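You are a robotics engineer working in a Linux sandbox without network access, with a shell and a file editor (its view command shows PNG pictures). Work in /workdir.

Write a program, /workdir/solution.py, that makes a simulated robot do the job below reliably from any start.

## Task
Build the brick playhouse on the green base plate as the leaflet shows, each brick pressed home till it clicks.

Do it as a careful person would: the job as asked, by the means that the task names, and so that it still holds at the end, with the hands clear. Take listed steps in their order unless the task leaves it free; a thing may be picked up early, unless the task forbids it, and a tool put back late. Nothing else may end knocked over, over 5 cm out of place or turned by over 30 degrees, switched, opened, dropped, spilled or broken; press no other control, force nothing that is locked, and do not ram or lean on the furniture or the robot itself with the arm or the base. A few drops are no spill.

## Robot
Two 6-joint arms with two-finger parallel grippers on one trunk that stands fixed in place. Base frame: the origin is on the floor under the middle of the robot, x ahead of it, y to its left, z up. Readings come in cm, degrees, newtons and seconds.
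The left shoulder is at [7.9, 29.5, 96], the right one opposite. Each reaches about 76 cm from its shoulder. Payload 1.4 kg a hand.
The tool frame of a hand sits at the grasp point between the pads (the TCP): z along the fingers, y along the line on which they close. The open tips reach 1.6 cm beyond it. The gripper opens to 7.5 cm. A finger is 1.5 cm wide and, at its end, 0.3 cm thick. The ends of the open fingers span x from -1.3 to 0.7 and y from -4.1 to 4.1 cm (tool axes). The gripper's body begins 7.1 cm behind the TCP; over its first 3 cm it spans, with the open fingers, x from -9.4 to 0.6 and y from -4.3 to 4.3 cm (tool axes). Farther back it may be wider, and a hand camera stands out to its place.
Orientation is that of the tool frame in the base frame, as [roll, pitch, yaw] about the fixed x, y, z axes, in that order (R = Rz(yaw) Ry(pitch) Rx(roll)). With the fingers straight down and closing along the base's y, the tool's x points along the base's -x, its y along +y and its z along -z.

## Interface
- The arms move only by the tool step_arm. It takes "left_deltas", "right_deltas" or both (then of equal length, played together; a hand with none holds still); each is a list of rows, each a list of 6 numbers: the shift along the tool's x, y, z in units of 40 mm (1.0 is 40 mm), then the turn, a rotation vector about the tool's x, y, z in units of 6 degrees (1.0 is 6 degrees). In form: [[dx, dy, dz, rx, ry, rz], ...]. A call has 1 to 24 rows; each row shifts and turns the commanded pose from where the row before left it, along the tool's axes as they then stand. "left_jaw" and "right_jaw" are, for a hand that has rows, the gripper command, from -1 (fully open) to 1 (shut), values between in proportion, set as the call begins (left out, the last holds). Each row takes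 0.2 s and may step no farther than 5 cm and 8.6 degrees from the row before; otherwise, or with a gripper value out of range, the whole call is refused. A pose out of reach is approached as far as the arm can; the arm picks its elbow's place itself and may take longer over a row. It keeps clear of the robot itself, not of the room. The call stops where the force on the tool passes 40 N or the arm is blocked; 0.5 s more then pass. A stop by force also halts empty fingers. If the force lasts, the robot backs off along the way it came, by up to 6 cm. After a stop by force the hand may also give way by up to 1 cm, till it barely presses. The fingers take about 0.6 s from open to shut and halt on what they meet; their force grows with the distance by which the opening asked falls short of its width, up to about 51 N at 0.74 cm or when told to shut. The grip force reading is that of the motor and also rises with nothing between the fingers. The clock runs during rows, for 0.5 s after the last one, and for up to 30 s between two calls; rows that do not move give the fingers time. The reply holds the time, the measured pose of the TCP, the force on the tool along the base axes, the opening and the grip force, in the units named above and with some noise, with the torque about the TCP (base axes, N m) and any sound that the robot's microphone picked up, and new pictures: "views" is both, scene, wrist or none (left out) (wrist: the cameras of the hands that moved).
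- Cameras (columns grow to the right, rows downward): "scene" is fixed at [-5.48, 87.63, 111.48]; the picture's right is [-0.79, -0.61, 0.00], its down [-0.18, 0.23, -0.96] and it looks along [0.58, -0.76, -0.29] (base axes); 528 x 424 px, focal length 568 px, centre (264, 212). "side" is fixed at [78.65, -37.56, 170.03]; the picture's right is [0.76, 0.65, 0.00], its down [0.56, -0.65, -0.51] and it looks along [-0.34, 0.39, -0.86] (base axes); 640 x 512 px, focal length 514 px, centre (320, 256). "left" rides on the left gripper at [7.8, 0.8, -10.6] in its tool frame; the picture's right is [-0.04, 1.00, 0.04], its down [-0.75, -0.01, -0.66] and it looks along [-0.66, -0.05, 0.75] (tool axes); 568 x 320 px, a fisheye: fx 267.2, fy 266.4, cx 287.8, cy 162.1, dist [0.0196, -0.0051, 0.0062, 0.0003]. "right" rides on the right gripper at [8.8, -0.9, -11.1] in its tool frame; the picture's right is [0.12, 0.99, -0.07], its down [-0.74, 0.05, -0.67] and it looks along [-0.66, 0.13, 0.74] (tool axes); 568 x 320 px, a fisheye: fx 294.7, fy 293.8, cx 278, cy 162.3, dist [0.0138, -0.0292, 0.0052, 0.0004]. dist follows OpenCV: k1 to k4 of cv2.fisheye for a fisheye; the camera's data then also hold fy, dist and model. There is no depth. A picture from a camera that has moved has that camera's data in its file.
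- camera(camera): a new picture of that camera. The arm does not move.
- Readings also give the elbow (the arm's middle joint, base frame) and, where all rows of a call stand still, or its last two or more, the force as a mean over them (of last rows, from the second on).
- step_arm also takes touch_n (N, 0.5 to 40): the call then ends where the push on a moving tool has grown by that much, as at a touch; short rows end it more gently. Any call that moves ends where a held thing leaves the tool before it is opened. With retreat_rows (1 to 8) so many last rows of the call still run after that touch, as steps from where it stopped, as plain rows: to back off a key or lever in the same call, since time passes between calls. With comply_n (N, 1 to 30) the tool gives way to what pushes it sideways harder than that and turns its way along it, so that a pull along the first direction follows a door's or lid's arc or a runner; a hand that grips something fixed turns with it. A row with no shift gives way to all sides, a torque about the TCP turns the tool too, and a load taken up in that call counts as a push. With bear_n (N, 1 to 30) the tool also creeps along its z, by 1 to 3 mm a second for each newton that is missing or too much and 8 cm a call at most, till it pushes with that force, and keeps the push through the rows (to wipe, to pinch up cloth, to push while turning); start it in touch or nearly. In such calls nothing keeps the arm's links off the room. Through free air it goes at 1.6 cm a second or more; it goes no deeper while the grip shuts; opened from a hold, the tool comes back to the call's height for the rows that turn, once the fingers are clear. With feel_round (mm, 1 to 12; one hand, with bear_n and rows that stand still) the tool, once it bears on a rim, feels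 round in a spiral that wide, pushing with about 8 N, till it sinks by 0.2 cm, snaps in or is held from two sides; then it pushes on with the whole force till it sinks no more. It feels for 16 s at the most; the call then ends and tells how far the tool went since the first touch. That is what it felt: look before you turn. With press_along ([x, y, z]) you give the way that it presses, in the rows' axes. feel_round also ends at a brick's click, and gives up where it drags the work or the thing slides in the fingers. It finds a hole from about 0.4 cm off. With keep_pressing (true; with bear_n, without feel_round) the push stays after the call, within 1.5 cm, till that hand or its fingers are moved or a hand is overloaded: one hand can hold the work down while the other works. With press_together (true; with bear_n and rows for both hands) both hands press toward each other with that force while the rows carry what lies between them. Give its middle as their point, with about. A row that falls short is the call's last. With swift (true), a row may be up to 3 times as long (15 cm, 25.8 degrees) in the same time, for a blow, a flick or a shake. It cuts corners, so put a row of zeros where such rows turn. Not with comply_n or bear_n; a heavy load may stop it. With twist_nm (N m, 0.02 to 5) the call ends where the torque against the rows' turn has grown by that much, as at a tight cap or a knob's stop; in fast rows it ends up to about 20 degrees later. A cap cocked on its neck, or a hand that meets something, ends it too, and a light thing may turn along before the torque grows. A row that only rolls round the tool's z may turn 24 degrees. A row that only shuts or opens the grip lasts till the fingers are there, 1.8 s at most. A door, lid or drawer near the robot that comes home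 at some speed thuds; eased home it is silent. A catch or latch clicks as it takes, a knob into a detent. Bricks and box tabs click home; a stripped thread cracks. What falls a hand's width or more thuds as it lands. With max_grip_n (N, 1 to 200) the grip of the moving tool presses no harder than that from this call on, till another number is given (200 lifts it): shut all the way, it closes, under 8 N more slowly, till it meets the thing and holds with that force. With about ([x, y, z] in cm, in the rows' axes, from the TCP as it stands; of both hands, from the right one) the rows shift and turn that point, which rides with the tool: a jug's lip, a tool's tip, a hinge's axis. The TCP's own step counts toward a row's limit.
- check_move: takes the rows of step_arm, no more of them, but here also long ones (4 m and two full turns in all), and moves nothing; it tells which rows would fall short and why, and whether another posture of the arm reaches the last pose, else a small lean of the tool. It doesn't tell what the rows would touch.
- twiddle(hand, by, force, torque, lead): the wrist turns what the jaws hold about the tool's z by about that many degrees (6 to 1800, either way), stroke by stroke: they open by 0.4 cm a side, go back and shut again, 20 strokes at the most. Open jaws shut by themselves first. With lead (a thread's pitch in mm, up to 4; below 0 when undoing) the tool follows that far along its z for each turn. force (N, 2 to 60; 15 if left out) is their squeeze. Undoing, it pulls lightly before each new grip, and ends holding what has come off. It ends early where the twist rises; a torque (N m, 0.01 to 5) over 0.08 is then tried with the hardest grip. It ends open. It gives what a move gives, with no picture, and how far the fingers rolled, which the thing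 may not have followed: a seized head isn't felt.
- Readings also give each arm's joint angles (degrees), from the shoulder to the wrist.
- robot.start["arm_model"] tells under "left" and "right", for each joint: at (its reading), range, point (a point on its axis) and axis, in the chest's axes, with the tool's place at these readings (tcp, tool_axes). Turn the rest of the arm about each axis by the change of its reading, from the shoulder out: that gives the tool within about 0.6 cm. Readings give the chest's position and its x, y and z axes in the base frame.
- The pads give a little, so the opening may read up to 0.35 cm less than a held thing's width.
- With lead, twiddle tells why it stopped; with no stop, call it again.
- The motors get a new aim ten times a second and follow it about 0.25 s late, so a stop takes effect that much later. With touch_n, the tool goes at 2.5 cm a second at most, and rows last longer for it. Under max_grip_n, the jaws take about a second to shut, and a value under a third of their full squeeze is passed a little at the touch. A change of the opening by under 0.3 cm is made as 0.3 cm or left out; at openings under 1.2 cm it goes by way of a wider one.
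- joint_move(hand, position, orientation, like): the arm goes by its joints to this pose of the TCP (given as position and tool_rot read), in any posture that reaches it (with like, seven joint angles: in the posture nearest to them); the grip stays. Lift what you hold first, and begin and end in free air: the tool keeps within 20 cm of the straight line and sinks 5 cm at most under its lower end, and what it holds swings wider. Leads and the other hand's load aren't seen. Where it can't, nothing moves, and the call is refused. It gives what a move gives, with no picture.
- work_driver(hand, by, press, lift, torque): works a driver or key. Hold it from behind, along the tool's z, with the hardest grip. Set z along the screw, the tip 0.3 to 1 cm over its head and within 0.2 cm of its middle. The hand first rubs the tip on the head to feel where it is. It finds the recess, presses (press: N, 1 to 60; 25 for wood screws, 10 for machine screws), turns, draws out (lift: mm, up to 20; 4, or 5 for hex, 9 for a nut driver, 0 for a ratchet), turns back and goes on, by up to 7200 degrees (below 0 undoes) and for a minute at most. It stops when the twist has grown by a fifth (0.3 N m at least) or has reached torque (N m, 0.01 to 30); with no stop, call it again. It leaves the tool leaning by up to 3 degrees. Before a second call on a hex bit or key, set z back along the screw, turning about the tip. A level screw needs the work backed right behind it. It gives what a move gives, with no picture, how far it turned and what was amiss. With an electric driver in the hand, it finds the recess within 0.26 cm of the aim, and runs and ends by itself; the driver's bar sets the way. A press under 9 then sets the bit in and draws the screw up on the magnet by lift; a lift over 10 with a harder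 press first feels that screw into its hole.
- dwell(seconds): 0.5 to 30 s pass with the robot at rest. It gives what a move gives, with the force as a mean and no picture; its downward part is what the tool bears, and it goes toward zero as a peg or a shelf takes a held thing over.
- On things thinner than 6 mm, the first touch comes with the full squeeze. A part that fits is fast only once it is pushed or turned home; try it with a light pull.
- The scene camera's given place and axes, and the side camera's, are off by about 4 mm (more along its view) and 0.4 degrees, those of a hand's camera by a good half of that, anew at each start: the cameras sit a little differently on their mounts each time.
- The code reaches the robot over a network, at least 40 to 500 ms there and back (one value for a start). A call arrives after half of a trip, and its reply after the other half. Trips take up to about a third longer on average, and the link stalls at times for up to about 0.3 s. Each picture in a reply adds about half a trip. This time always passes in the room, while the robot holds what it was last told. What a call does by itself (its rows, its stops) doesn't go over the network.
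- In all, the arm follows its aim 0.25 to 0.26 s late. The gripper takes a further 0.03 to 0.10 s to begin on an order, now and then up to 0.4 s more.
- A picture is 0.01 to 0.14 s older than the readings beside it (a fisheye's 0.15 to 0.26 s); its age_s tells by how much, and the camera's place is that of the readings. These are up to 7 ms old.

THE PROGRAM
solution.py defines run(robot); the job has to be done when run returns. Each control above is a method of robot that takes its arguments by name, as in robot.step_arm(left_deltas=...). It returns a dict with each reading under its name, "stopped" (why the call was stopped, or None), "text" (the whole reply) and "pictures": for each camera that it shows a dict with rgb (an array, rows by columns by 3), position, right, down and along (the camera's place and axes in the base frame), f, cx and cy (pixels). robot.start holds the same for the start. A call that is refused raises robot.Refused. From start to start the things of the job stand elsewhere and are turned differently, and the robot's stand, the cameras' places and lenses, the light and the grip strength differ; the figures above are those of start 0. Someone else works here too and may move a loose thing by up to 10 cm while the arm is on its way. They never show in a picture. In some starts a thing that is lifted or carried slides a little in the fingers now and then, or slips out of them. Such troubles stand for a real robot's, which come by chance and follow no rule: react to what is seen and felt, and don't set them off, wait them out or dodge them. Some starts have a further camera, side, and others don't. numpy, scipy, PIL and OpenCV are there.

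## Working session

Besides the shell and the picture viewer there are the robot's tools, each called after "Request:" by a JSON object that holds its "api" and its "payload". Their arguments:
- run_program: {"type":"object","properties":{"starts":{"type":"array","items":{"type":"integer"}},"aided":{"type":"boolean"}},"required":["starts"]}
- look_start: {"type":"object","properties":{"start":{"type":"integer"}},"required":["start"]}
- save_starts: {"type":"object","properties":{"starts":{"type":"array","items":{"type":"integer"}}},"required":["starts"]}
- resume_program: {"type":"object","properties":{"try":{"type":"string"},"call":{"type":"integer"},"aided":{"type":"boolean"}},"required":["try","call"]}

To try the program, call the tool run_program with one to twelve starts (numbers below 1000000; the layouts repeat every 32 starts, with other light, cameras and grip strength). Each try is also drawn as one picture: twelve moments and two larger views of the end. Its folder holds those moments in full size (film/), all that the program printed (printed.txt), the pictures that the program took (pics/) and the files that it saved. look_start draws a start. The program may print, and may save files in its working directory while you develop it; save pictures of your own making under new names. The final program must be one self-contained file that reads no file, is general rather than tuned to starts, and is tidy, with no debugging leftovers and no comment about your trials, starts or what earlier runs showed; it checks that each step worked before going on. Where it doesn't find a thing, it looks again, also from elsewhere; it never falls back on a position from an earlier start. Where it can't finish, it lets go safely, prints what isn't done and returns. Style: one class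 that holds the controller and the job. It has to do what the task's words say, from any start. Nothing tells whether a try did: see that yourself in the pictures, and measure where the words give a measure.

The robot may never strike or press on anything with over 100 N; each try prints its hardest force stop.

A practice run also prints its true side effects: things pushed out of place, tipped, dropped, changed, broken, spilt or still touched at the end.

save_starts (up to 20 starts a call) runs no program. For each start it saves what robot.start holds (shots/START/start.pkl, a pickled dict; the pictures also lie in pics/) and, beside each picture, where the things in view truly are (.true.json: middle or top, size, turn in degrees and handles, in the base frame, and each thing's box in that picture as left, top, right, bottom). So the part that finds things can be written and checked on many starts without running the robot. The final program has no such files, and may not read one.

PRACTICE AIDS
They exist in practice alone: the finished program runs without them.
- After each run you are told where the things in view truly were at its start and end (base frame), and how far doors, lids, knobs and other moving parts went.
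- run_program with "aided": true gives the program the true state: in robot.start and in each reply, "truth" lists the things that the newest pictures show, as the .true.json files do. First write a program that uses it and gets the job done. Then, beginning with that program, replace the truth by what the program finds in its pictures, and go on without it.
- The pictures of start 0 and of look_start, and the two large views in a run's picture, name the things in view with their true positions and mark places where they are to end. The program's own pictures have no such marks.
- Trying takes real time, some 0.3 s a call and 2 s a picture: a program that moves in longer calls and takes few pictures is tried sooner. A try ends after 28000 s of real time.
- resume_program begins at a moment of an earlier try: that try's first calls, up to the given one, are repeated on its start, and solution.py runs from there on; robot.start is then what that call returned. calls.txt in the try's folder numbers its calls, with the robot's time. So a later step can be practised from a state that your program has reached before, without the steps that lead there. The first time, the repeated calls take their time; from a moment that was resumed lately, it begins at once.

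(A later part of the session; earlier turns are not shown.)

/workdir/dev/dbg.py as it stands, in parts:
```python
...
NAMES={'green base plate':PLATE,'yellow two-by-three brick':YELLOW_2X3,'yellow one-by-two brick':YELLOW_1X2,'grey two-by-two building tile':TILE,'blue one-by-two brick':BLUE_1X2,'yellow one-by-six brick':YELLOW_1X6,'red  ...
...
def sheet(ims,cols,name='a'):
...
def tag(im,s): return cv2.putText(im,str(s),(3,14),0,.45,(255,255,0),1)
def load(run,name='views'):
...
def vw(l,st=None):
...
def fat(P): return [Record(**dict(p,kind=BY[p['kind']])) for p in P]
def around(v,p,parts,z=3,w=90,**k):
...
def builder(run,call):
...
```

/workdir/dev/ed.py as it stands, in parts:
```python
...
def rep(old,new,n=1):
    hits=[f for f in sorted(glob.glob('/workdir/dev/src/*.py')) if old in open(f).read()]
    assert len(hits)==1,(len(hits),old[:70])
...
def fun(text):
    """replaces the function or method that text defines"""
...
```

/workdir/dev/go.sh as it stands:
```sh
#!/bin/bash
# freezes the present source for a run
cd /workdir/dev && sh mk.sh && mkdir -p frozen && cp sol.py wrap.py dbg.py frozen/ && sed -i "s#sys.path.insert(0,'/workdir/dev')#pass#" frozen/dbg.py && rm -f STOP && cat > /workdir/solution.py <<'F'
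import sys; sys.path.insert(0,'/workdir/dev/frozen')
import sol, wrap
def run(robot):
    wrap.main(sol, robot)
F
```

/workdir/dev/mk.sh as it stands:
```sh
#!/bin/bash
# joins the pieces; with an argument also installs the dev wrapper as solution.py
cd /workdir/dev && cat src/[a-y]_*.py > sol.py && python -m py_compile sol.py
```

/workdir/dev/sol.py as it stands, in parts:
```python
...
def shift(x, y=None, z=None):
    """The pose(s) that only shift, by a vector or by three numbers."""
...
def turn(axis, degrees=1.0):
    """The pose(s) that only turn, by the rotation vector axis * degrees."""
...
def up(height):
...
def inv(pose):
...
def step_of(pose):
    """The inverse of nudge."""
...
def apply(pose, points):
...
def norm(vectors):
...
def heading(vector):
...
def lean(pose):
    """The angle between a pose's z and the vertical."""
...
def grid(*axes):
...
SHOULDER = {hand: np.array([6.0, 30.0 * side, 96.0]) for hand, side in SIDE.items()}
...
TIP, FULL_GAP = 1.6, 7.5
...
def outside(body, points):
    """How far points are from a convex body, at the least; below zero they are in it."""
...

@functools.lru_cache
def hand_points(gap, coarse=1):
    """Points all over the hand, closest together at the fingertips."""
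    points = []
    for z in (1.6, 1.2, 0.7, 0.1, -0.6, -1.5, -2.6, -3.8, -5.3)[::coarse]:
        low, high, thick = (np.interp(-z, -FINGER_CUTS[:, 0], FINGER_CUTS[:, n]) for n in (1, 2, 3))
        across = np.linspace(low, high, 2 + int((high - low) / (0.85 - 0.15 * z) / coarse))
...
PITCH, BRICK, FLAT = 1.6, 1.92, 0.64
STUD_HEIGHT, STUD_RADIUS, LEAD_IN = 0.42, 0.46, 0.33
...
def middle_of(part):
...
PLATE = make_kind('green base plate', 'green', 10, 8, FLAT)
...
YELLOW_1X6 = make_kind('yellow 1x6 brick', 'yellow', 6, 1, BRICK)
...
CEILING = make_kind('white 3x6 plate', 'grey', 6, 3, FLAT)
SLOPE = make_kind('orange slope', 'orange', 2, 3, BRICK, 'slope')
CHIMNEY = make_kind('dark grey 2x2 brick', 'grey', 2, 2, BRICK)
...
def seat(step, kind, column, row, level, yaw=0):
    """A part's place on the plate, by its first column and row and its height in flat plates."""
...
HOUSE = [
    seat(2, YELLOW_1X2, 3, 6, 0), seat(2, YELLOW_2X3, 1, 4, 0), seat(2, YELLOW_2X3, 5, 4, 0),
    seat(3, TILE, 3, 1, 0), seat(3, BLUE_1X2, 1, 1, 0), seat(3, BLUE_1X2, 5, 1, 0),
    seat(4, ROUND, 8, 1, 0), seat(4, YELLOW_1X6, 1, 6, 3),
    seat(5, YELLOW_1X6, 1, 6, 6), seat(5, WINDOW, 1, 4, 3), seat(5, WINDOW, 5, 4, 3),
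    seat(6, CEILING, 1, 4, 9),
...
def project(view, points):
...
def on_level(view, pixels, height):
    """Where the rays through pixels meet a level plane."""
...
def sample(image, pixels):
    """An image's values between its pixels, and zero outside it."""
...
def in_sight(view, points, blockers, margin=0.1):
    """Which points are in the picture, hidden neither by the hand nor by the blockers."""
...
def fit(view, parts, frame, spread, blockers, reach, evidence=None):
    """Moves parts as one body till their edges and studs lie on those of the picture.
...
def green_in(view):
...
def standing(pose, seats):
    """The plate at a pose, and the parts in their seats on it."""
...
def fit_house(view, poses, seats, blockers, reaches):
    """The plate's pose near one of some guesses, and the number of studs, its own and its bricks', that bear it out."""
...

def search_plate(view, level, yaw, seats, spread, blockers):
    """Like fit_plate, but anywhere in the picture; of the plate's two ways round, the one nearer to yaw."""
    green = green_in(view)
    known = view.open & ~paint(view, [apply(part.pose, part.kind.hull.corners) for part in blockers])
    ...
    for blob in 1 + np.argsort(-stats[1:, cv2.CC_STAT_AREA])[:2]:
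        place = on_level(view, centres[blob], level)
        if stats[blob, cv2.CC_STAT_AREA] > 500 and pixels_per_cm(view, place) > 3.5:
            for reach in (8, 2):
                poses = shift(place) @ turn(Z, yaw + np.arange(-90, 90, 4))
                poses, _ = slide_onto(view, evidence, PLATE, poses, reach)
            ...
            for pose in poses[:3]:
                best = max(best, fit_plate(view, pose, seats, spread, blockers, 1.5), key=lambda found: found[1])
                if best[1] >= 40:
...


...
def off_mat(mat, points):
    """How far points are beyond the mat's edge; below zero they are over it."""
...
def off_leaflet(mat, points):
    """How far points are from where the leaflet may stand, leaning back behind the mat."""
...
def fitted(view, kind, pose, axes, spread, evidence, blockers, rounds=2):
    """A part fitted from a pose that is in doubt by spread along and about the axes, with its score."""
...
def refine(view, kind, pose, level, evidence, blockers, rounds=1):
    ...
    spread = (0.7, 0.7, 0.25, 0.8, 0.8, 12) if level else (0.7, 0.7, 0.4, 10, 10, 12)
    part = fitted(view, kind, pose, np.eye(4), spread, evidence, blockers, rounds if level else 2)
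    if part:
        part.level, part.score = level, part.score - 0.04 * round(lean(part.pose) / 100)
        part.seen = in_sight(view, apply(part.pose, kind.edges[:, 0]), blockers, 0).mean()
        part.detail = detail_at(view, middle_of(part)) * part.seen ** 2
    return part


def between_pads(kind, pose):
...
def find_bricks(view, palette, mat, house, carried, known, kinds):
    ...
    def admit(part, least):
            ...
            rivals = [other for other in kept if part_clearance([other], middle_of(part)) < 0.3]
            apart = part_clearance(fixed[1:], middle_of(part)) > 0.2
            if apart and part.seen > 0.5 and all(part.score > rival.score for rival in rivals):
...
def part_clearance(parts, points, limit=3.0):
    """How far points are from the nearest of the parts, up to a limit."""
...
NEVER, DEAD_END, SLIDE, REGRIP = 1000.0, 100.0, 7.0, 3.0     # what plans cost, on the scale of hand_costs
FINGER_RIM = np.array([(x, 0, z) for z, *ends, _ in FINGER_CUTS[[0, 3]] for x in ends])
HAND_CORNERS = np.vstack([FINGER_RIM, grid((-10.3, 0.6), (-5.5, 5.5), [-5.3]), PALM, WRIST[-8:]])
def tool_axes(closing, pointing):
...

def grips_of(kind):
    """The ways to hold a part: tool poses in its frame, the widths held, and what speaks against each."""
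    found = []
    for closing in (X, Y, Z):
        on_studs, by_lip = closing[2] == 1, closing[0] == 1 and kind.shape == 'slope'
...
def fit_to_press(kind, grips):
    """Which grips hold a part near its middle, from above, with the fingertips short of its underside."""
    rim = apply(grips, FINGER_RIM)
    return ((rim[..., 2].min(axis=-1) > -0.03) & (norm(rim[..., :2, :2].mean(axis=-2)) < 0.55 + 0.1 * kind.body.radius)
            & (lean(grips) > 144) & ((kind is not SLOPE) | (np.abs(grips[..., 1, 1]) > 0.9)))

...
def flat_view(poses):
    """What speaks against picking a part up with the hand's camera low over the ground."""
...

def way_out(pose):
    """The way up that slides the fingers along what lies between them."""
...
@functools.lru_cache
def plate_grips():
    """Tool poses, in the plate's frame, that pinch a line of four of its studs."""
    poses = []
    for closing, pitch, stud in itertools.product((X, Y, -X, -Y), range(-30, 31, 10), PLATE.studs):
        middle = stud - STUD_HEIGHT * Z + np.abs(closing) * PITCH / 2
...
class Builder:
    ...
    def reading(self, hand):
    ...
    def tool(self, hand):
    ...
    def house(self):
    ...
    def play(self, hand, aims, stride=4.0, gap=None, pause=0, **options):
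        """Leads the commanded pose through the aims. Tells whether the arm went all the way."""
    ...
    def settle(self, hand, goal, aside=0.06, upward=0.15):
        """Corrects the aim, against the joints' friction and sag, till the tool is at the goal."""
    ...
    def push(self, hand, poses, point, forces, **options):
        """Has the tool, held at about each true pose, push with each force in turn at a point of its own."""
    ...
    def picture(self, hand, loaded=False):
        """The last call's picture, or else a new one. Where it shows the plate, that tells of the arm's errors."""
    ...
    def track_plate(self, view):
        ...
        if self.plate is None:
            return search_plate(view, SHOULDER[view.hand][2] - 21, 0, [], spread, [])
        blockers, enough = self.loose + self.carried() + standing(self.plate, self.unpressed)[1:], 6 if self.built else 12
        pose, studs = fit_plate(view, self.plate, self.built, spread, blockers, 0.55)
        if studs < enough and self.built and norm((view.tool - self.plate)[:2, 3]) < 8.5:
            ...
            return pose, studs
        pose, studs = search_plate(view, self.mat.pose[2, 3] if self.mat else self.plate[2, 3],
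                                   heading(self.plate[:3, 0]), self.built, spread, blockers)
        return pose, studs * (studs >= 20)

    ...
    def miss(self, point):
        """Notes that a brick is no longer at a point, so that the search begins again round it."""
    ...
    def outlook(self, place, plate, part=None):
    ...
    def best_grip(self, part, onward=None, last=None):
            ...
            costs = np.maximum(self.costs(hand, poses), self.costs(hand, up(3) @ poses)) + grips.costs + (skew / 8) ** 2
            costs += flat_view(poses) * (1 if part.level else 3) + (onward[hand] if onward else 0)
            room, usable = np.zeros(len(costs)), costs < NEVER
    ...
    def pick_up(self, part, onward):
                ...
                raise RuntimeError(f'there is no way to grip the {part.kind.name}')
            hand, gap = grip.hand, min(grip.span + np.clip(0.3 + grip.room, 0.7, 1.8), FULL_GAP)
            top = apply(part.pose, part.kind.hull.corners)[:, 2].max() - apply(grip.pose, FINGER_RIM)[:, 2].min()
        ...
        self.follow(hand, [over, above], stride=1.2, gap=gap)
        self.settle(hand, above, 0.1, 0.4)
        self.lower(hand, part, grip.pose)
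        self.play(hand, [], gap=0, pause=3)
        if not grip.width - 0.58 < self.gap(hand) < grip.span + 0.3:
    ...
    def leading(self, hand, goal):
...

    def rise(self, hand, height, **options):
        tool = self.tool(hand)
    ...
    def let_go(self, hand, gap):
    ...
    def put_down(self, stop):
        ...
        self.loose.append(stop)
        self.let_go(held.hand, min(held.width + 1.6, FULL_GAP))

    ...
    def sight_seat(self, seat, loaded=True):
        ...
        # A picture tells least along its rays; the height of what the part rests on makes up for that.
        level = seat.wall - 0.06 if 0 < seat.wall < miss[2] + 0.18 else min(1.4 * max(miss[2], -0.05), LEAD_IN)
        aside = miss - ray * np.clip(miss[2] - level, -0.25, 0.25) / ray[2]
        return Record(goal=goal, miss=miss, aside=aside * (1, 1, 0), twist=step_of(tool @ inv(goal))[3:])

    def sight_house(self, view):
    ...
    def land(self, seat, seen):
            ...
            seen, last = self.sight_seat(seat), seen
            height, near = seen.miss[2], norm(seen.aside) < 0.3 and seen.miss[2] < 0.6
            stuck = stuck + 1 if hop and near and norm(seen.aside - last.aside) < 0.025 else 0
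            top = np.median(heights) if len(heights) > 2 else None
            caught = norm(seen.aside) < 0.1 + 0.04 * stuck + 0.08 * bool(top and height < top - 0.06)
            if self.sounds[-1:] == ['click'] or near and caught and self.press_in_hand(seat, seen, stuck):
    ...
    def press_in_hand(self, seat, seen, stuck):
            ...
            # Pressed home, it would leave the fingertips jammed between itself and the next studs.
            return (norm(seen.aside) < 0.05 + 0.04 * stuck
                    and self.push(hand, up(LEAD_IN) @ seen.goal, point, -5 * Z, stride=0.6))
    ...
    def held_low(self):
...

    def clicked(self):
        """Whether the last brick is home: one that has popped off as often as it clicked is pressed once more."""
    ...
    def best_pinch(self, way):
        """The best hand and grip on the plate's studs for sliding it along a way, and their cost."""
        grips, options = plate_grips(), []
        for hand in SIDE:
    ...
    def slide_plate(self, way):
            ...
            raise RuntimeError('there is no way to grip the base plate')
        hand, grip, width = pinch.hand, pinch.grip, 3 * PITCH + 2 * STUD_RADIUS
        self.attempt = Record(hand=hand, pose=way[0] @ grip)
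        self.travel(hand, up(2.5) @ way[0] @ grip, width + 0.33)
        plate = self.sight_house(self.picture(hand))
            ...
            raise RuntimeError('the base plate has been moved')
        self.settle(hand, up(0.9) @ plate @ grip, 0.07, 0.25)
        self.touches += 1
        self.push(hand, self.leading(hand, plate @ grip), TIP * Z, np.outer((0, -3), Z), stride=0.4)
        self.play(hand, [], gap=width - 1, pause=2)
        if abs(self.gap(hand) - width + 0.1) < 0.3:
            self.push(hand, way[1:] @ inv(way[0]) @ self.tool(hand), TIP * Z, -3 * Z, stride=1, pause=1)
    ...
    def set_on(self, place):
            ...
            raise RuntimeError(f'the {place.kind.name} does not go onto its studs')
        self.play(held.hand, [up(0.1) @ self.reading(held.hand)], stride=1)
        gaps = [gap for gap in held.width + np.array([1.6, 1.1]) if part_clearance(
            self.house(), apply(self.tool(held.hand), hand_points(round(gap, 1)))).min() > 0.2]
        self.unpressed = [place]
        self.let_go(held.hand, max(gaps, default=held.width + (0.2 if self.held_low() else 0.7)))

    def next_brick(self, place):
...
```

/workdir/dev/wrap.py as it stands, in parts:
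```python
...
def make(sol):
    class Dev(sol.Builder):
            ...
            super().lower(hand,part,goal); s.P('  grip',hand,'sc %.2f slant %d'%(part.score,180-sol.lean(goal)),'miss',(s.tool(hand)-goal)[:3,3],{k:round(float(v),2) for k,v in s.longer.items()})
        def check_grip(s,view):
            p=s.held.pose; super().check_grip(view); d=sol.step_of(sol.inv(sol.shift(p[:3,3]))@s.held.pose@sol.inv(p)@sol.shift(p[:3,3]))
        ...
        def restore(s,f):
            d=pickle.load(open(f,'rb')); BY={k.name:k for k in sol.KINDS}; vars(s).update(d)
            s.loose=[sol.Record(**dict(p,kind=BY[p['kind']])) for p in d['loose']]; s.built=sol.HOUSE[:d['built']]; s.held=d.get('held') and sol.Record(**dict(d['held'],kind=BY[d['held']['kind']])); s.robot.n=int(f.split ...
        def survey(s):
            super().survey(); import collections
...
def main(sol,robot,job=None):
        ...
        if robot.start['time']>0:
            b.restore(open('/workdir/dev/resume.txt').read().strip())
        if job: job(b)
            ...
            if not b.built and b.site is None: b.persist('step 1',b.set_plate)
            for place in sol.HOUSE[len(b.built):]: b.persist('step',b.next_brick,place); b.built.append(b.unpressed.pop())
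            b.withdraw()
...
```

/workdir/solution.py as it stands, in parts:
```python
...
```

```bash
cd /workdir/dev; cat > /tmp/e2.py <<'E'
import sys; sys.path.insert(0,'/workdir/dev')
from ed import *
fun('''
def fit_plate(view, pose, expected, seats, spread, blockers, reach):
    """Like fit_house, from a rough guess.

    The plate's green tells which of its studs is which; where too little of it shows, the expected pose does.
    """
    evidence = (2 * green_in(view) - 1).astype(np.float32)
    lattice = grid(*[(np.arange(16) - 7.5) * PITCH] * 2, [FLAT])
    slips = (shift(grid(range(-3, 4), range(-3, 4), [0]) * PITCH)[:, None] @ turn(Z, [0, 90, 180, 270])).reshape(-1, 4, 4)
    covered = outside(PLATE.body, apply(inv(slips), lattice)) < 0.1
    for _ in range(3):
        plate, *house = standing(pose, seats)
        result = fit(view, [plate], pose, spread, [*house, *blockers], reach, evidence)
        pose, reach = result.motion @ pose if result else pose, 0.45
        places, change = apply(pose, lattice), step_of(inv(expected) @ pose @ slips)
        seen = sample(evidence, project(view, places)) * in_sight(view, places, [*standing(pose, seats)[1:], *blockers])
        surprise = np.minimum(norm(change[:, :2]), 4 + norm(change[:, :2]) / 10) + norm(change[:, 3:]) / (4 if seats else 20)
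        pose = pose @ slips[(covered @ seen - surprise).argmax()]
        if norm((pose - plate.pose)[:3, 3]) < 0.4 and pose[:3, 0] @ plate.pose[:3, 0] > 0.7:
            found = fit_house(view, [pose], seats, blockers, [0.3])
            if found[1]:
                return found
    return pose, 0
''')
rep('''def search_plate(view, level, yaw, seats, spread, blockers):
    """Like fit_plate, but anywhere in the picture; of the plate's two ways round, the one nearer to yaw."""
''','''def search_plate(view, expected, seats, spread, blockers):
    """Like fit_plate, but anywhere in the picture."""
''')
rep("on_level(view, centres[blob], level)","on_level(view, centres[blob], expected[2, 3])")
rep("turn(Z, yaw + np.arange(-90, 90, 4))","turn(Z, heading(expected[:3, 0]) + np.arange(-90, 90, 4))")
rep("fit_plate(view, pose, seats, spread, blockers, 1.5), key=lambda found: found[1])","fit_plate(view, pose, expected, seats, spread, blockers, 1.5),\n                           key=lambda found: found[1])")
rep("search_plate(view, SHOULDER[view.hand][2] - 21, 0, [], spread, [])","search_plate(view, shift(45, 0, SHOULDER[view.hand][2] - 21), [], spread, [])")
rep("fit_plate(view, self.plate, self.built, spread, blockers, 0.55)","fit_plate(view, self.plate, self.plate, self.built, spread, blockers, 0.55)")
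rep('''        pose, studs = search_plate(view, self.mat.pose[2, 3] if self.mat else self.plate[2, 3],
                                   heading(self.plate[:3, 0]), self.built, spread, blockers)
''','''        on_mat = up(self.mat.pose[2, 3] - self.plate[2, 3] if self.mat else 0) @ self.plate
        pose, studs = search_plate(view, on_mat, self.built, spread, blockers)
''')
rep('''        self.play(held.hand, [up(0.1) @ self.reading(held.hand)], stride=1)
        gaps = [gap for gap in held.width + np.array([1.6, 1.1]) if part_clearance(
            self.house(), apply(self.tool(held.hand), hand_points(round(gap, 1)))).min() > 0.2]
        self.unpressed = [place]
        self.let_go(held.hand, max(gaps, default=held.width + (0.2 if self.held_low() else 0.7)))
''','''        self.leave_on_studs()
        self.unpressed = [place]
''')
rep('''    def clicked(self):''','''    def leave_on_studs(self):
        """Lets go of a brick on the house.

        Fingertips that open against the studs beside it would take the plate along, so they rise with no grip on either.
        """
        hand, width = self.held.hand, self.held.width
        self.play(hand, [up(0.1) @ self.reading(hand)], stride=1)
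        gaps = [gap for gap in width + np.array([1.6, 1.1])
                if part_clearance(self.house(), apply(self.tool(hand), hand_points(round(gap, 1)))).min() > 0.2]
        gap = max(gaps, default=width + (0.2 if self.held_low() else 0.7))
        for tries, slack_gap in enumerate(width + np.array([0.035, 0, 0.07, -0.03, 0.1] * 2)):
            self.play(hand, [], gap=gap, pause=2)
            if self.gap(hand) > gap - (0.09 if gap < width + 0.3 else 0.15):
                self.held = None
                return self.rise(hand, 4.5)
            self.play(hand, [], gap=0, pause=1)
            self.play(hand, [], gap=slack_gap, pause=2)
            if not tries:
                self.rise(hand, 0.8)
            gap = width + 0.5
        raise LookupError('the fingertips are caught between the studs')

    def clicked(self):''')
E
python /tmp/e2.py; sh mk.sh; python ed.py raised; cd ..; ./lg 026_start185 | tail -22 | cut -c1-150 | head -12; ./hops 026_start175:5 026_start176:9 026_start176:10 026_start173:9 026_start173:12 026_start173:4 026_start190:0 026_start176:5
```

```text
def raised(hand, pose, height, inwards):
    """The pose at no less than a height, drawn towards the shoulder till it is in reach."""
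    back = unit((SHOULDER[hand] - pose[:3, 3]) * (1, 1, 0))
    poses = shift(np.outer(inwards + np.arange(0, 24.0), back) + max(height - pose[2, 3], 0) * Z) @ pose
    return poses[np.argmax(np.minimum(slack(hand, poses), 0))]

[278|82] seat [.07 .14 .35] aside [-.1 .12] rot [-. .1 -.2] Fz 3.7
[279|83] seat [-.1 .12 .36] aside [.06 .13] rot [-.3 -. -.2] Fz 1.9
[280|84] seat [.03 .02 .23] aside [.02 .02] rot [-.2 .1 . ] Fz 2.8
[281|84] heard click, pop, click, pop
[281|85] seat [ .05 .03 -.05] aside [-.06 .02] rot [ .4 -.4 -.1] Fz 2.2
[281|85] engaged True ['click', 'pop', 'click', 'pop'] slant 0
[285|86] off .02 [ .03 -.01 -. ] left slant 0
[289|86] heard click
[291|87] HOME ['click', 'pop', 'click', 'pop', 'click'] 1
[291|87] === 11 white 3x6 plate t 593.8 cpu 41 min 16.4
step 6: there is no way to bring the white 3x6 plate to its seat; trying again
step 6: there is no way to bring the white 3x6 plate to its seat; trying again
026_start175:5 ] === 5 blue 1x2 brick pic< 136 : 12,-22/266 44,-14/48 8,-9/47 -17,-4/45 -23,0/46 -4,12/45 -8,5/45 -9,6/44 -1,9/44 -1,9/43 -4,-6/44 -4,-6/43 6,-4/43 7,-3/40 8,2/40 10,6/40 -3,-7/39 -5,-5/39 5,3/37 8,5/35 -5,-5/34 -5,-5/32 -8,-8/33 -9,-8/31 -1,-4/31 -2,-2/30 7,7/28 7,8/26 -13,-18/28 2,-11/27 11,-4/26 10,10/28 9,9/30 -3,6/30 16,12/32 2,-1/30 3,2/31 -2,7/31 8,17/30 -6,4/31 -5,5/30 2,-5/30 1,-3/31 -6,1/31 -4,1/32 -7,-2/31 -5,1/31 -28,-8/33 -9,4/35 0,6/32 8,0/34 8,1/33 14,10/36 -28,6/294 -15,-13/36 -14,-10/37 17,-9/56 -5,9/38 -4,7/38 click
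026_start176:9 88] === 9 white window pic< 146 : -20,13/124 -15,1/13 -21,0/9 -60,-17/22 -25,-16/22 -3,-12/18 1,-2/18 1,-2/17 -25,0/4 -38,1/12r-3.0 -46,-4/23r-1.3 -19,0/6r3.4 -39,-7/20r1.2 -24,-1/5 -24,-1/4 -30,-2/-2 -31,-2/2 -88,-16/9r-1.2 -54,-4/-5r-1.6 -64,-15/8 -50,-4/-3 -70,-4/8r-1.5 -63,-4/-5r-2.7 -38,-1/6 -41,-4/17r-1.1 -44,-6/19 -22,-23/21 -6,2/20 -2,3/20 5,-7/19 7,-6/18 -41,-2/7 -59,-1/16r-1.3 -38,-1/6 -41,5/117r2.9 -55,-7/82 1,-14/-13r-1.5 31,-4/4r-1.4 -5,2/4r1.4 -26,-2/-13 -9,1/243 -23,4/47 7,-16/45 10,23/46 2,11/47 0,-20/41 3,-5/25 -4,-2/-1 click
026_start176:10 8] === 10 white window pic< 169 : -14,-18/154 -11,-1/10 -33,-13/24 -25,-1/14r-2.4 -25,-1/12 -24,-1/13 -25,0/11 -45,-18/26 1,-14/28 -13,-1/27 23,4/25 -35,5/23 15,-1/26 -7,-15/27 10,-1/27 -5,5/27 -5,5/26 -33,-3/32r-2.4 -10,1/18r-1.1 click
026_start173:9 06] === 9 white window pic< 127 : 10,41/119r1.8 -14,-3/11 -16,-2/11 -19,23/22 -37,20/23 4,3/20 9,-2/20 -12,10/20 -18,9/20 -20,-3/12 2,6/19 2,5/18 -6,16/18 0,0/17 0,-9/15r-1.1 -38,-4/3r-1.3 -16,34/28r1.1 -15,12/27 -12,-1/11
026_start173:12 == 12 yellow 2x3 brick pic< 163 : -19,18/213 -3,-10/36 5,-6/32 5,-5/30 7,-4/31 6,-6/28 4,-5/28 2,-5/28 -3,-6/32 -3,-6/30 12,0/28 5,-5/30 6,-6/27 -4,1/18 click
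026_start173:4 ] === 4 blue 1x2 brick pic< 78 : -6,-37/245 18,11/30 5,13/28 -2,9/28 -4,10/27 -11,8/27 6,2/28 3,3/28 2,-3/30 1,-2/28 9,-6/28 -7,-1/15 click
026_start190:0 === 0 yellow 1x2 brick pic< 59 : -27,41/240 -13,13/28 1,-7/31 3,-8/31 2,-4/32 4,-5/32 -4,-6/32 -3,-8/31 10,-10/33 -1,12/33 3,-6/33 3,-8/33 0,7/33 3,5/32 -10,-11/32 -7,0/32 -3,-6/32 12,-10/32 0,5/33 4,1/32 4,13/33 0,1/32 15,-43/33 -6,3/32 -2,-5/32 -7,0/19
026_start176:5 ] === 5 blue 1x2 brick pic< 69 : -38,24/261 -24,-16/-2 36,6/19 -39,-7/2 20,6/23 -33,-10/4 -28,-2/5 0,0/26 2,1/26 4,-5/27 -18,-12/9 click
```

```bash
cd /workdir/dev; ./pv 026_start175:76,80,100,120,134 z=2.6 c=200,40,160,170 house 026_start190:50; grep -A400 '=== 5 blue' ../runs/026_start175/log.txt | grep 'held sc' | head -56 | awk '{$1="";$2="";$3="";print}' | sed 's/0\././g; s/gap//' | tr -s ' ' | cut -c1-60 | head -36 | paste - - -
```

```text
 .75 [-.07 .01 .07 . .02 . ] 1.46	 .75 [ .05 .01 -.16 -. -1.28 .01] 1.46	 .75 [-.02 .01 -.02 . -.03 -. ] 1.46
 .75 [-.01 -.01 . -. -.04 .01] 1.46	 .75 [-.01 -. . -. -.04 .01] 1.46	 .75 [-.01 -. . -. -.05 .01] 1.46
 .75 [ . .01 . -. -.04 . ] 1.46	 .75 [-. -. -. -. -.04 . ] 1.46	 .75 [-.01 -.01 .01 -. -.04 . ] 1.46
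 .75 [ . .01 -. -. -.01 . ] 1.46	 .75 [-.01 -.02 .01 -. -.04 .01] 1.46	 .75 [ .01 .01 -.01 . -.01 -. ] 1.46
 .75 [-.01 -.02 .02 -. -.03 .01] 1.46	 .75 [ .01 .01 -.01 -. . . ] 1.46	 .75 [-.01 -.01 .02 -. -.02 . ] 1.46
 .75 [-.01 -. .01 -. -.01 . ] 1.46	 .75 [-. -. . -. -.01 . ] 1.46	 .75 [-.01 -. . -. -.04 . ] 1.46
 .75 [-.03 -. .02 -. -. .01] 1.46	 .75 [-.01 -. .02 -. .04 . ] 1.46	 .75 [ .01 . .01 -. .07 -. ] 1.46
 .75 [-.01 -.01 .01 -. .01 . ] 1.46	 .75 [-.01 -.02 .02 . -.02 .01] 1.46	 .75 [-. .01 . . -.02 . ] 1.46
 .75 [-.02 -.01 .01 . -.04 .01] 1.46	 .75 [ . .01 .01 -. -.02 . ] 1.46	 .75 [-.01 -.01 .01 . -.01 . ] 1.46
 .75 [-.01 -.01 .02 . -.02 .01] 1.46	 .75 [-.01 -. .01 . -. . ] 1.46	 .75 [ .01 .01 -.02 . -.01 . ] 1.46
 .75 [ . -.01 .01 . -. . ] 1.46	 .75 [-.01 -. . . -. . ] 1.46	 .75 [ .01 .03 -.02 . .01 -. ] 1.46
 .75 [ .01 -. -.02 -. -. -. ] 1.46	 .75 [ .01 -.01 -.01 . .01 . ] 1.46	 .75 [ . -. -.02 . -.01 . ] 1.46
```

View /workdir/v/a.png

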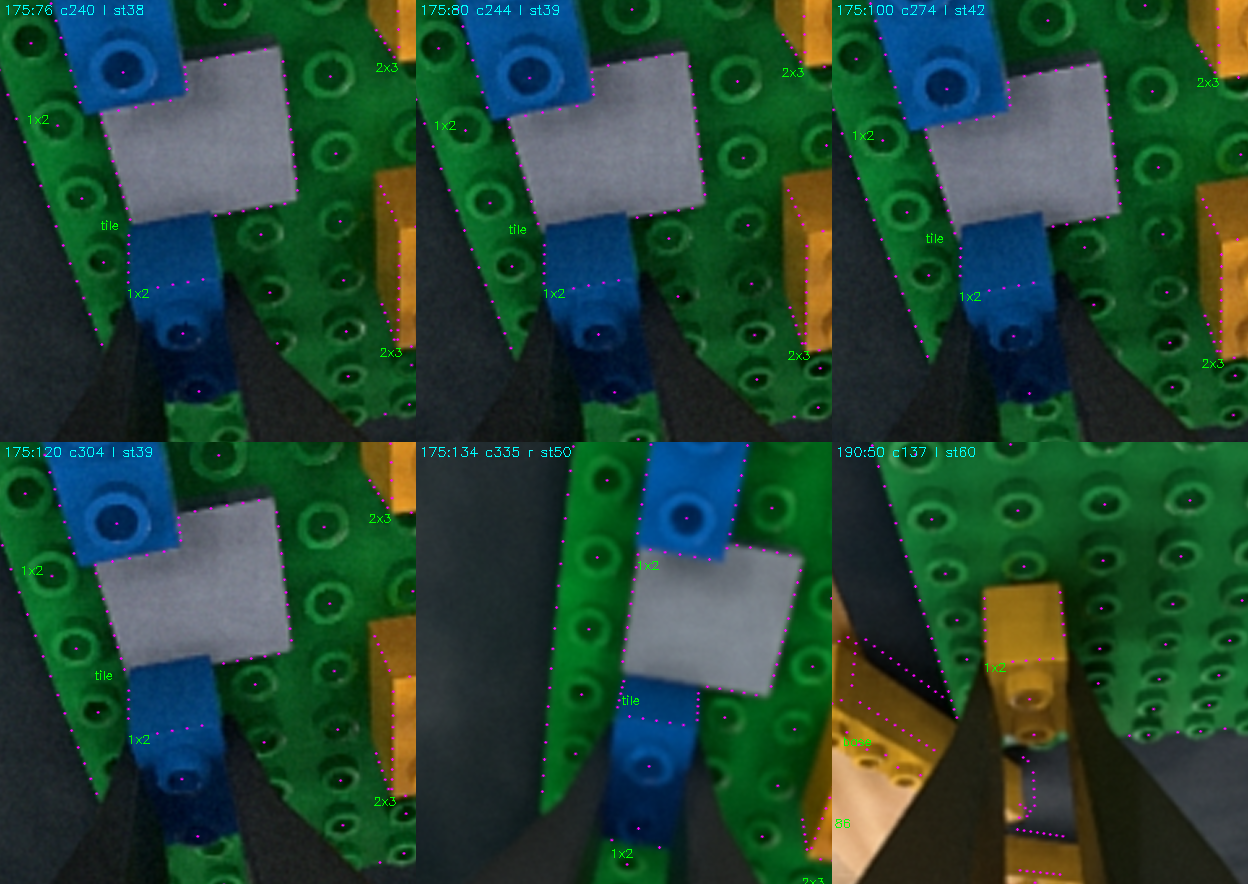

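```bash
cd /workdir/dev; cat > /tmp/e3.py <<'E'
import sys; sys.path.insert(0,'/workdir/dev')
from ed import *
rep('''        level = seat.wall - 0.06 if 0 < seat.wall < miss[2] + 0.18 else min(1.4 * max(miss[2], -0.05), LEAD_IN)
        aside = miss - ray * np.clip(miss[2] - level, -0.25, 0.25) / ray[2]
        return Record(goal=goal, miss=miss, aside=aside * (1, 1, 0), twist=step_of(tool @ inv(goal))[3:])
''','''        level = seat.wall - 0.06 if 0 < seat.wall < miss[2] + 0.18 else LEAD_IN
        slides = np.clip(miss[2] - np.linspace(level, min(miss[2], level), 6), -0.3, 0.25)
        asides = (miss - np.outer(slides, ray / ray[2])) * (1, 1, 0)
        return Record(goal=goal, miss=miss, aside=asides[0], least=norm(asides).min(), twist=step_of(tool @ inv(goal))[3:])
''')
rep('''            height, near = seen.miss[2], norm(seen.aside) < 0.3 and seen.miss[2] < 0.6
            stuck = stuck + 1 if hop and near and norm(seen.aside - last.aside) < 0.025 else 0
''','''            height, near = seen.miss[2], seen.least < 0.3 and seen.miss[2] < 0.6
            dragged = norm((seen.goal - last.goal)[:2, 3]) > 0.17
            stuck = stuck + 1 + dragged if hop and near and norm(seen.aside - last.aside) < 0.025 else 0
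''')
rep("caught = norm(seen.aside) < 0.1 +","caught = seen.least < 0.1 +")
rep("return (norm(seen.aside) < 0.05 + 0.04 * stuck","return (seen.least < 0.05 + 0.04 * stuck")
E
python /tmp/e3.py; sh mk.sh; ./pv 026_start185:87,88 z=1.1 after; cat src/f_plan.py; cat > /tmp/t4.py <<'E'
import sys; sys.path.insert(0,'/workdir/dev')
from dbg import *
b=builder('026_start185',291)
print(b.mat.pose[:3,3],b.mat.half,heading(b.mat.pose[:3,0]),'plate',b.plate[:3,3],heading(b.plate[:3,0]))
for p in b.loose: print(p.kind.name,middle_of(p),'%.0f %.0f'%(heading(p.pose[:3,0]),lean(p.pose)),p.level,'%.2f'%p.score,off_mat(b.mat,middle_of(p)))
E
python /tmp/t4.py
```

```text
# ---------------------------------------------------------------- keeping clear

TRUNK = solid(grid((-20, 17), (-43, 43), (78.5, 85.5))), solid(grid((-20, 9), (-35, 35), (80, 100)))


def off_trunk(points):
    return np.minimum(*(outside(body, points) for body in TRUNK))


def room_clearance(mat, points):
    """How far points are from the mat, the table, the leaflet and the robot's trunk."""
    height = points[..., 2] - mat.pose[2, 3]
    ground = np.minimum(height + MAT_THICKNESS, np.maximum(height, off_mat(mat, points)))
    return np.minimum(ground, np.minimum(off_leaflet(mat, points), off_trunk(points)))


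def part_clearance(parts, points, limit=3.0):
    """How far points are from the nearest of the parts, up to a limit."""
    flat = points.reshape(-1, 3)
    least = np.full(len(flat), limit)
    low = np.flatnonzero(flat[:, 2] < max([middle_of(p)[2] + p.kind.hull.radius + limit for p in parts], default=0))
    for part in parts:
        near = low[norm(flat[low] - middle_of(part)) < part.kind.hull.radius + limit]
        least[near] = np.minimum(least[near], outside(part.kind.hull, apply(inv(part.pose), flat[near])))
    return least.reshape(points.shape[:-1])


def joint_path(hand, poses):
    """Poses along the way through the given ones, with each joint turning evenly between them."""
    joints = np.clip(joints_for(hand, np.array(poses)), JOINT_LOW - 3, JOINT_HIGH + 3)
    path = [joints[:1]]
    for a, b in zip(joints, joints[1:]):
        count = int((np.abs(b - a) / (4, 5, 5, 7, 7, 7)).max()) + 1
        path.append(np.linspace(a, b, count + 1)[1:] if norm(b - a) > 0.01 else joints[:0])
    return tool_pose(hand, np.vstack(path + [joints[-1:]]))


def raised(hand, pose, height, inwards):
    """The pose at no less than a height, drawn towards the shoulder till it is in reach."""
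    back = unit((SHOULDER[hand] - pose[:3, 3]) * (1, 1, 0))
    poses = shift(np.outer(inwards + np.arange(0, 24.0), back) + max(height - pose[2, 3], 0) * Z) @ pose
    return poses[np.argmax(np.minimum(slack(hand, poses), 0))]


def routes(hand, start, goal):
    """Ways from start to goal: the direct one, and others that go up, across and down."""
    yield joint_path(hand, [start, goal])
    low, high = sorted((start[2, 3], goal[2, 3]))
    for height, inwards in itertools.product((low + 4, high, high + 3, high + 7, high + 12, high + 18), (0, 8, -8)):
        out, back = ([end, raised(hand, end, min(height, end[2, 3] + 5), min(inwards / 3, 0)),
                      raised(hand, end, height, inwards)] for end in (start, goal))
        yield joint_path(hand, out + back[::-1])


def rows_through(poses, stride):
    """The rows of step_arm that lead from the first pose through the others."""
    rows, pose = [], poses[0]
    for goal in poses[1:]:
        step = step_of(inv(pose) @ goal)
        count = int(max(norm(step[:3]) / stride, norm(step[3:]) / 8.3)) + 1
        stages = pose @ nudge(np.outer(np.arange(count + 1) / count, step))
        rows += (step_of(inv(stages[:-1]) @ stages[1:]) / (4, 4, 4, 6, 6, 6)).tolist()
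        pose = goal
    return rows
[38.68 -2.21 75.21] [16.26 42.02] -4.338272094726563 plate [42.36  2.32 75.22] 99.41606659920781
white 3x6 plate [20.24  6.68 74.21] 84 1 False 0.85 2.8005037253025513
yellow 2x3 brick [26.35 31.73 75.56] 15 1 True 0.84 -1.3932685296233167
orange slope [34.62 31.35 76.3 ] -97 1 True 0.87 -8.862494550643468
orange slope [ 45.59 -17.68  75.95] -13 1 True 0.88 -8.196052310342893
white 3x6 plate [ 55.65 -19.16  75.11] 85 15 False 0.78 1.9457908770232102
dark grey 2x2 brick [ 22.12 -32.23  76.12] 27 1 True 0.79 -2.0217152489208683
white 3x6 plate [ 11.56 -33.3   75.38] 86 169 False 0.61 8.427303609373208
orange slope [ 39.49 -38.29  76.22] 179 1 True 0.87 -6.107792089195371
orange slope [41.97 23.67 75.84] 29 1 True 0.85 -14.93710149105491
```

View /workdir/v/a.png

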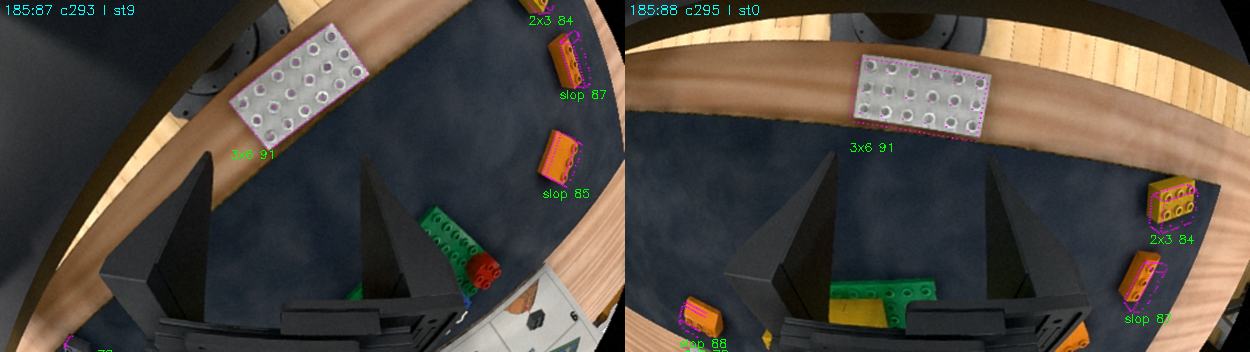

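```bash
cd /workdir/dev; cat > /tmp/t4.py <<'E'
import sys; sys.path.insert(0,'/workdir/dev')
from dbg import *
import os
ims=[]
for d in sorted(glob.glob('/workdir/runs/02[5-6]*')):
    r=os.path.basename(d); L=load(r); seen=[]
    if r[-3:] in('170','184','169','175'): continue
    for a,b in zip(L,L[1:]):
        if a['i']<16: continue
        for p in fat(b['before']['loose']):
            if p.score>.68 and p.detail>0 and not any(np.allclose(p.pose,q['pose']) for q in a['before']['loose']):
                c=middle_of(p)
                if p.kind in(SLOPE,CHIMNEY): continue
                if not any(NAMES[t['name']] is p.kind and norm(np.array(t['centre'])-c)<2 for t in a['reply']['truth']) and not any(norm(c-s)<3 for s in seen):
                    seen.append(c); print(r[-3:],a['i'],p.kind.name,c,'%.2f lean %d detail %.1f'%(p.score,lean(p.pose),p.detail))
                    ims.append(tag(around(vw(a),c,[p],1.3,140),r[-3:]+':%d'%a['i']))
sheet(ims,7)
E
python /tmp/t4.py
```

```text
128 104 yellow 1x6 brick [ 41.52 -24.61  75.78] 0.73 lean 2 detail 10.8
129 19 white 3x6 plate [67.72  6.06 75.12] 0.69 lean 21 detail 6.5
130 16 white 3x6 plate [34.37  0.06 74.81] 0.87 lean 2 detail 9.7
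130 16 yellow 2x3 brick [53.16 32.97 73.93] 0.86 lean 2 detail 7.6
130 16 blue 1x2 brick [44.73 39.34 73.13] 0.80 lean 3 detail 9.9
130 48 white window [ 63.98 -25.59  78.14] 0.72 lean 34 detail 5.9
135 16 grey tile [ 68.39 -31.67  75.43] 0.78 lean 7 detail 5.8
135 24 white 3x6 plate [71.17  0.13 76.24] 0.71 lean 28 detail 6.0
135 26 white 3x6 plate [70.75  8.54 75.91] 0.74 lean 31 detail 4.7
136 29 yellow 1x2 brick [ 37.16 -19.36  76.78] 0.72 lean 7 detail 11.9
136 47 white 3x6 plate [71.62 19.15 76.3 ] 0.78 lean 11 detail 3.4
145 31 grey tile [38.65 22.34 75.95] 0.70 lean 14 detail 14.8
146 33 white 3x6 plate [ 55.13 -26.5   74.29] 0.73 lean 27 detail 2.1
150 48 white 3x6 plate [ 72.97 -15.22  73.57] 0.74 lean 30 detail 2.2
154 92 white 3x6 plate [ 54.68 -15.33  75.47] 0.79 lean 35 detail 8.3
154 109 white 3x6 plate [57.45  9.34 74.73] 0.75 lean 34 detail 4.4
156 56 white 3x6 plate [73.86 13.12 74.99] 0.81 lean 26 detail 7.9
156 56 white 3x6 plate [73.17  4.   75.13] 0.73 lean 27 detail 4.3
156 70 white 3x6 plate [ 68.55 -18.4   76.79] 0.73 lean 31 detail 5.0
171 26 white 3x6 plate [72.83 25.51 73.77] 0.81 lean 25 detail 2.4
171 77 white 3x6 plate [69.41 -2.09 73.64] 0.76 lean 27 detail 2.9
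176 88 white 3x6 plate [62.1   3.85 75.8 ] 0.72 lean 34 detail 7.0
176 88 white 3x6 plate [62.53 13.43 75.2 ] 0.74 lean 37 detail 7.0
185 21 red round brick [27.92 -3.04 76.61] 0.76 lean 0 detail 17.1
185 46 blue 1x2 brick [25.51 46.56 75.57] 0.83 lean 0 detail 8.8
185 63 white 3x6 plate [ 55.65 -19.16  75.11] 0.78 lean 14 detail 2.2
```

View /workdir/v/a.png

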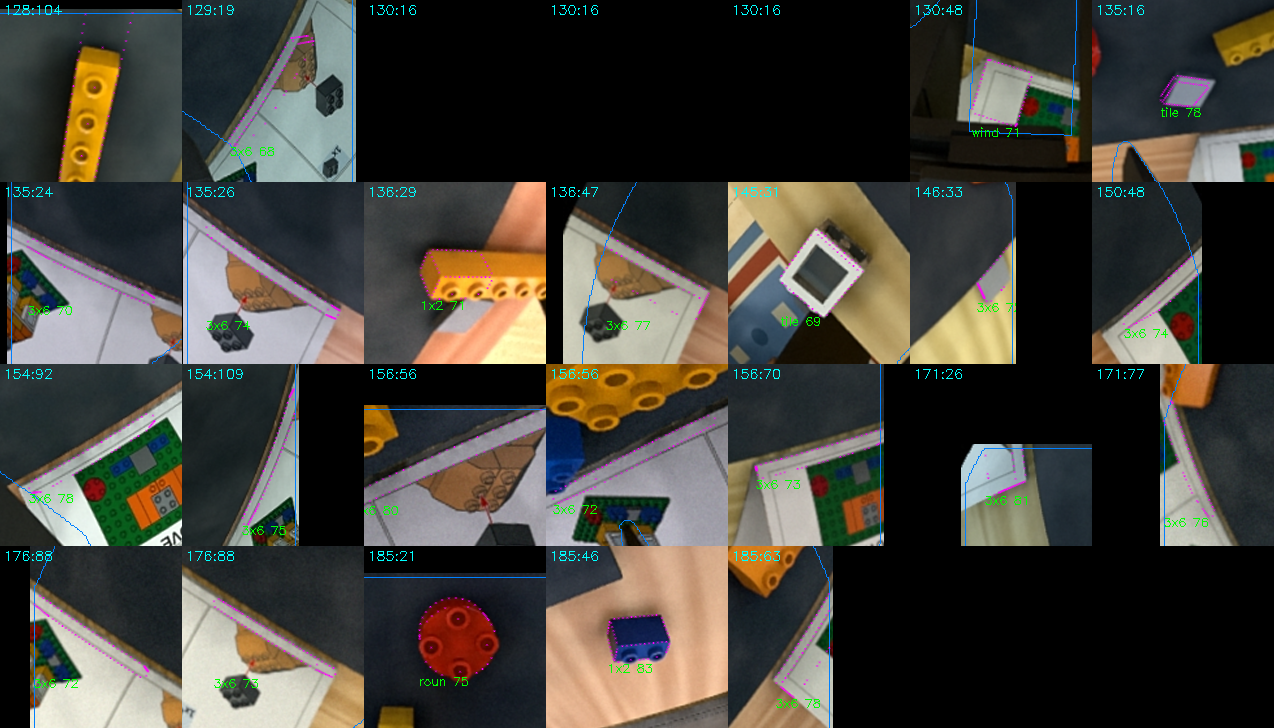

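```bash
cd /workdir/dev; cat > /tmp/e4.py <<'E'
import sys; sys.path.insert(0,'/workdir/dev')
from ed import *
rep("apart = part_clearance(fixed[1:], middle_of(part)) > 0.2","apart = part_clearance(fixed[1:], middle_of(part)) > 0.2 and off_leaflet(mat, middle_of(part)) > 0.7")
rep('''    part = fitted(view, kind, pose, np.eye(4), spread, evidence, blockers, rounds if level else 2)
    if part:
''','''    part = fitted(view, kind, pose, np.eye(4), spread, evidence, blockers, rounds if level else 2)
    if part and part.score > 0.55 and kind.size[0] > FULL_GAP:
        slipped = [fitted(view, kind, part.pose @ shift(way * PITCH * X), np.eye(4), spread, evidence, blockers, 1)
                   for way in (1, -1)]
        part = max([part] + [other for other in slipped if other and other.score > part.score + 0.02],
                   key=lambda part: part.score)
    if part:
''')
fun('''
def plate_grips():
    pass
''')
rep('''

@functools.lru_cache
def plate_grips():
    pass
''','')
rep('''def grips_of(kind):''','''def pinches_of(kind):
    """Tool poses, in the frame of a part that is too long for the fingers, that pinch a line of four of its studs."""
    poses = []
    for closing, pitch, stud in itertools.product((X, Y, -X, -Y), range(-30, 31, 10), kind.studs):
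        middle, length = stud - STUD_HEIGHT * Z + np.abs(closing) * PITCH / 2, abs(kind.size @ closing)
        if length > FULL_GAP and round(abs(middle @ closing) / PITCH) in (0, round(length / PITCH / 2) - 3):
            pose = tool_axes(closing, -Z) @ turn(Y, pitch) @ up(-TIP)
            lowest = apply(pose, FINGER_RIM)[:, 2].min()
            poses.append(shift(middle - lowest * Z + max(pitch / 40, -0.3) * np.cross(Z, closing)) @ pose)
    return np.array(poses)


def grips_of(kind):''')
rep('''    found = []
    for closing in (X, Y, Z):''','''    found = [(pose, PINCH, 6) for pose in pinches_of(kind)]
    for closing in (X, Y, Z):''')
rep("FINGER_RIM = ","PINCH = 3 * PITCH + 2 * STUD_RADIUS                          # the width of a line of four studs\nFINGER_RIM = ")
rep("grips, options = plate_grips(), []","grips, options = pinches_of(PLATE), []")
rep('''    rim = apply(grips, FINGER_RIM)
    return''','''    rim, any_way = apply(grips, FINGER_RIM), kind is not SLOPE and kind.size[0] < FULL_GAP
    return''')
rep("((kind is not SLOPE) | (np.abs","(any_way | (np.abs")
rep('''def way_out(pose):''','''def opening(width, more):
    """The gap of fingers that are open round something; in a pinch they have to fit between the studs."""
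    return min(width + (0.36 if width == PINCH else more), FULL_GAP)


def way_out(pose):''')
rep("hand, gap = grip.hand, min(grip.span + np.clip(0.3 + grip.room, 0.7, 1.8), FULL_GAP)","hand, gap = grip.hand, opening(grip.span, np.clip(0.3 + grip.room, 0.7, 1.8))")
rep("self.let_go(held.hand, min(held.width + 1.6, FULL_GAP))","self.let_go(held.hand, opening(held.width, 1.6))")
rep('''        self.settle(hand, above, 0.1, 0.4)
        self.lower(hand, part, grip.pose)
''','''        if grip.span == PINCH:
            self.reach_between_studs(hand, grip.pose)
        else:
            self.settle(hand, above, 0.1, 0.4)
            self.lower(hand, part, grip.pose)
''')
rep('''    def rise(self, hand''','''    def reach_between_studs(self, hand, goal):
        self.settle(hand, up(0.9) @ goal, 0.07, 0.25)
        self.push(hand, self.leading(hand, goal), TIP * Z, np.outer((0, -3), Z), stride=0.4)

    def rise(self, hand''')
rep('''        hand, grip, width = pinch.hand, pinch.grip, 3 * PITCH + 2 * STUD_RADIUS
''','''        hand, grip = pinch.hand, pinch.grip
''')
rep("way[0] @ grip, width + 0.33)","way[0] @ grip, opening(PINCH))")
rep('''        self.settle(hand, up(0.9) @ plate @ grip, 0.07, 0.25)
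        self.touches += 1
        self.push(hand, self.leading(hand, plate @ grip), TIP * Z, np.outer((0, -3), Z), stride=0.4)
        self.play(hand, [], gap=width - 1, pause=2)
        if abs(self.gap(hand) - width + 0.1) < 0.3:''','''        self.touches += 1
        self.reach_between_studs(hand, plate @ grip)
        self.play(hand, [], gap=PINCH - 1, pause=2)
        if abs(self.gap(hand) - PINCH + 0.1) < 0.3:''')
rep("def opening(width, more):","def opening(width, more=1.6):")
rep("opening(held.width, 1.6)","opening(held.width)")
rep('''            costs += flat_view(poses)''','''            costs += NEVER * ((grips.widths == PINCH) & (skew != 0))
            costs += flat_view(poses)''')
E
python /tmp/e4.py; sh mk.sh; python - <<'E'
import re
s=open('/workdir/dev/wrap.py').read()
s=s.replace("vars(s).update(d)\n","vars(s).update(d)\n            for p in s.palette.values(): p.yellow=getattr(p,'yellow',.07)\n")
s=s.replace("        def check_grip(s,view):","        def leave_on_studs(s):\n            n=s.robot.n; super().leave_on_studs()\n            if s.robot.n-n>3: s.P('  WEDGED',s.robot.n-n)\n        def check_grip(s,view):")
s=s.replace("for place in sol.HOUSE[len(b.built):]: b.persist","for place in sol.HOUSE[len(b.built):len(b.built)+int((open('/workdir/dev/resume.txt').read().split()+[99])[1])]: b.persist").replace("open('/workdir/dev/resume.txt').read().strip()","open('/workdir/dev/resume.txt').read().split()[0]")
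open('/workdir/dev/wrap.py','w').write(s)
s=open('/workdir/sm').read().replace("('thud','T')","('thud','T'),('WEDGED','W')").replace("h[3-9]|T|#","h[3-9]|T|#|W")
open('/workdir/sm','w').write(s)
E
cat > /tmp/t4.py <<'E'
import sys; sys.path.insert(0,'/workdir/dev')
from dbg import *
print(len(pinches_of(PLATE)),len(pinches_of(CEILING)),len(pinches_of(YELLOW_1X6)),len(pinches_of(SLOPE)))
b=builder('026_start185',291); p=b.loose[0]
o=b.outlook(HOUSE[11],b.plate,p); g=b.best_grip(p,o.onward); print(g)
E
python /tmp/t4.py; python lint.py
```

```text
756 42 14 0
namespace(hand='left', cost=np.float64(9.612050902758142), width=np.float64(5.720000000000001), span=np.float64(5.720000000000001), room=np.float64(2.973452272154404), pose=array([[-0.98,  0.1 , -0.18, 20.28],
       [ 0.1 ,  0.99,  0.  ,  6.7 ],
       [ 0.18, -0.02, -0.98, 76.17],
       [ 0.  ,  0.  ,  0.  ,  1.  ]]))
attrs set() long 5 lines 2033
```

```bash
cd /workdir/dev; python - <<'E'
s=open('/workdir/dev/wrap.py').read()
s=s.replace("b.restore(open('/workdir/dev/resume.txt').read().split()[0])","line=min((l.split() for l in open('/workdir/dev/resume.txt')),key=lambda l:sum(np.linalg.norm(pickle.load(open(l[0],'rb'))['aim'][h][:3,3]-robot.start[h+'_position']) for h in sol.SIDE))+[99]; b.restore(line[0])")
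s=s.replace("int((open('/workdir/dev/resume.txt').read().split()+[99])[1])","int(line[1])")
open('/workdir/dev/wrap.py','w').write(s)
E
ls ../runs/026_start170/state1[67]* ../runs/026_start190/state2[23]*; cat > resume.txt <<'E'
/workdir/runs/026_start170/state170.pkl 1
/workdir/runs/026_start190/state228.pkl 1
/workdir/runs/026_start185/state291.pkl 1
E
sh go.sh
```

```text
../runs/026_start170/state170.pkl
../runs/026_start170/state177.pkl
../runs/026_start190/state228.pkl
../runs/026_start190/state236.pkl
```

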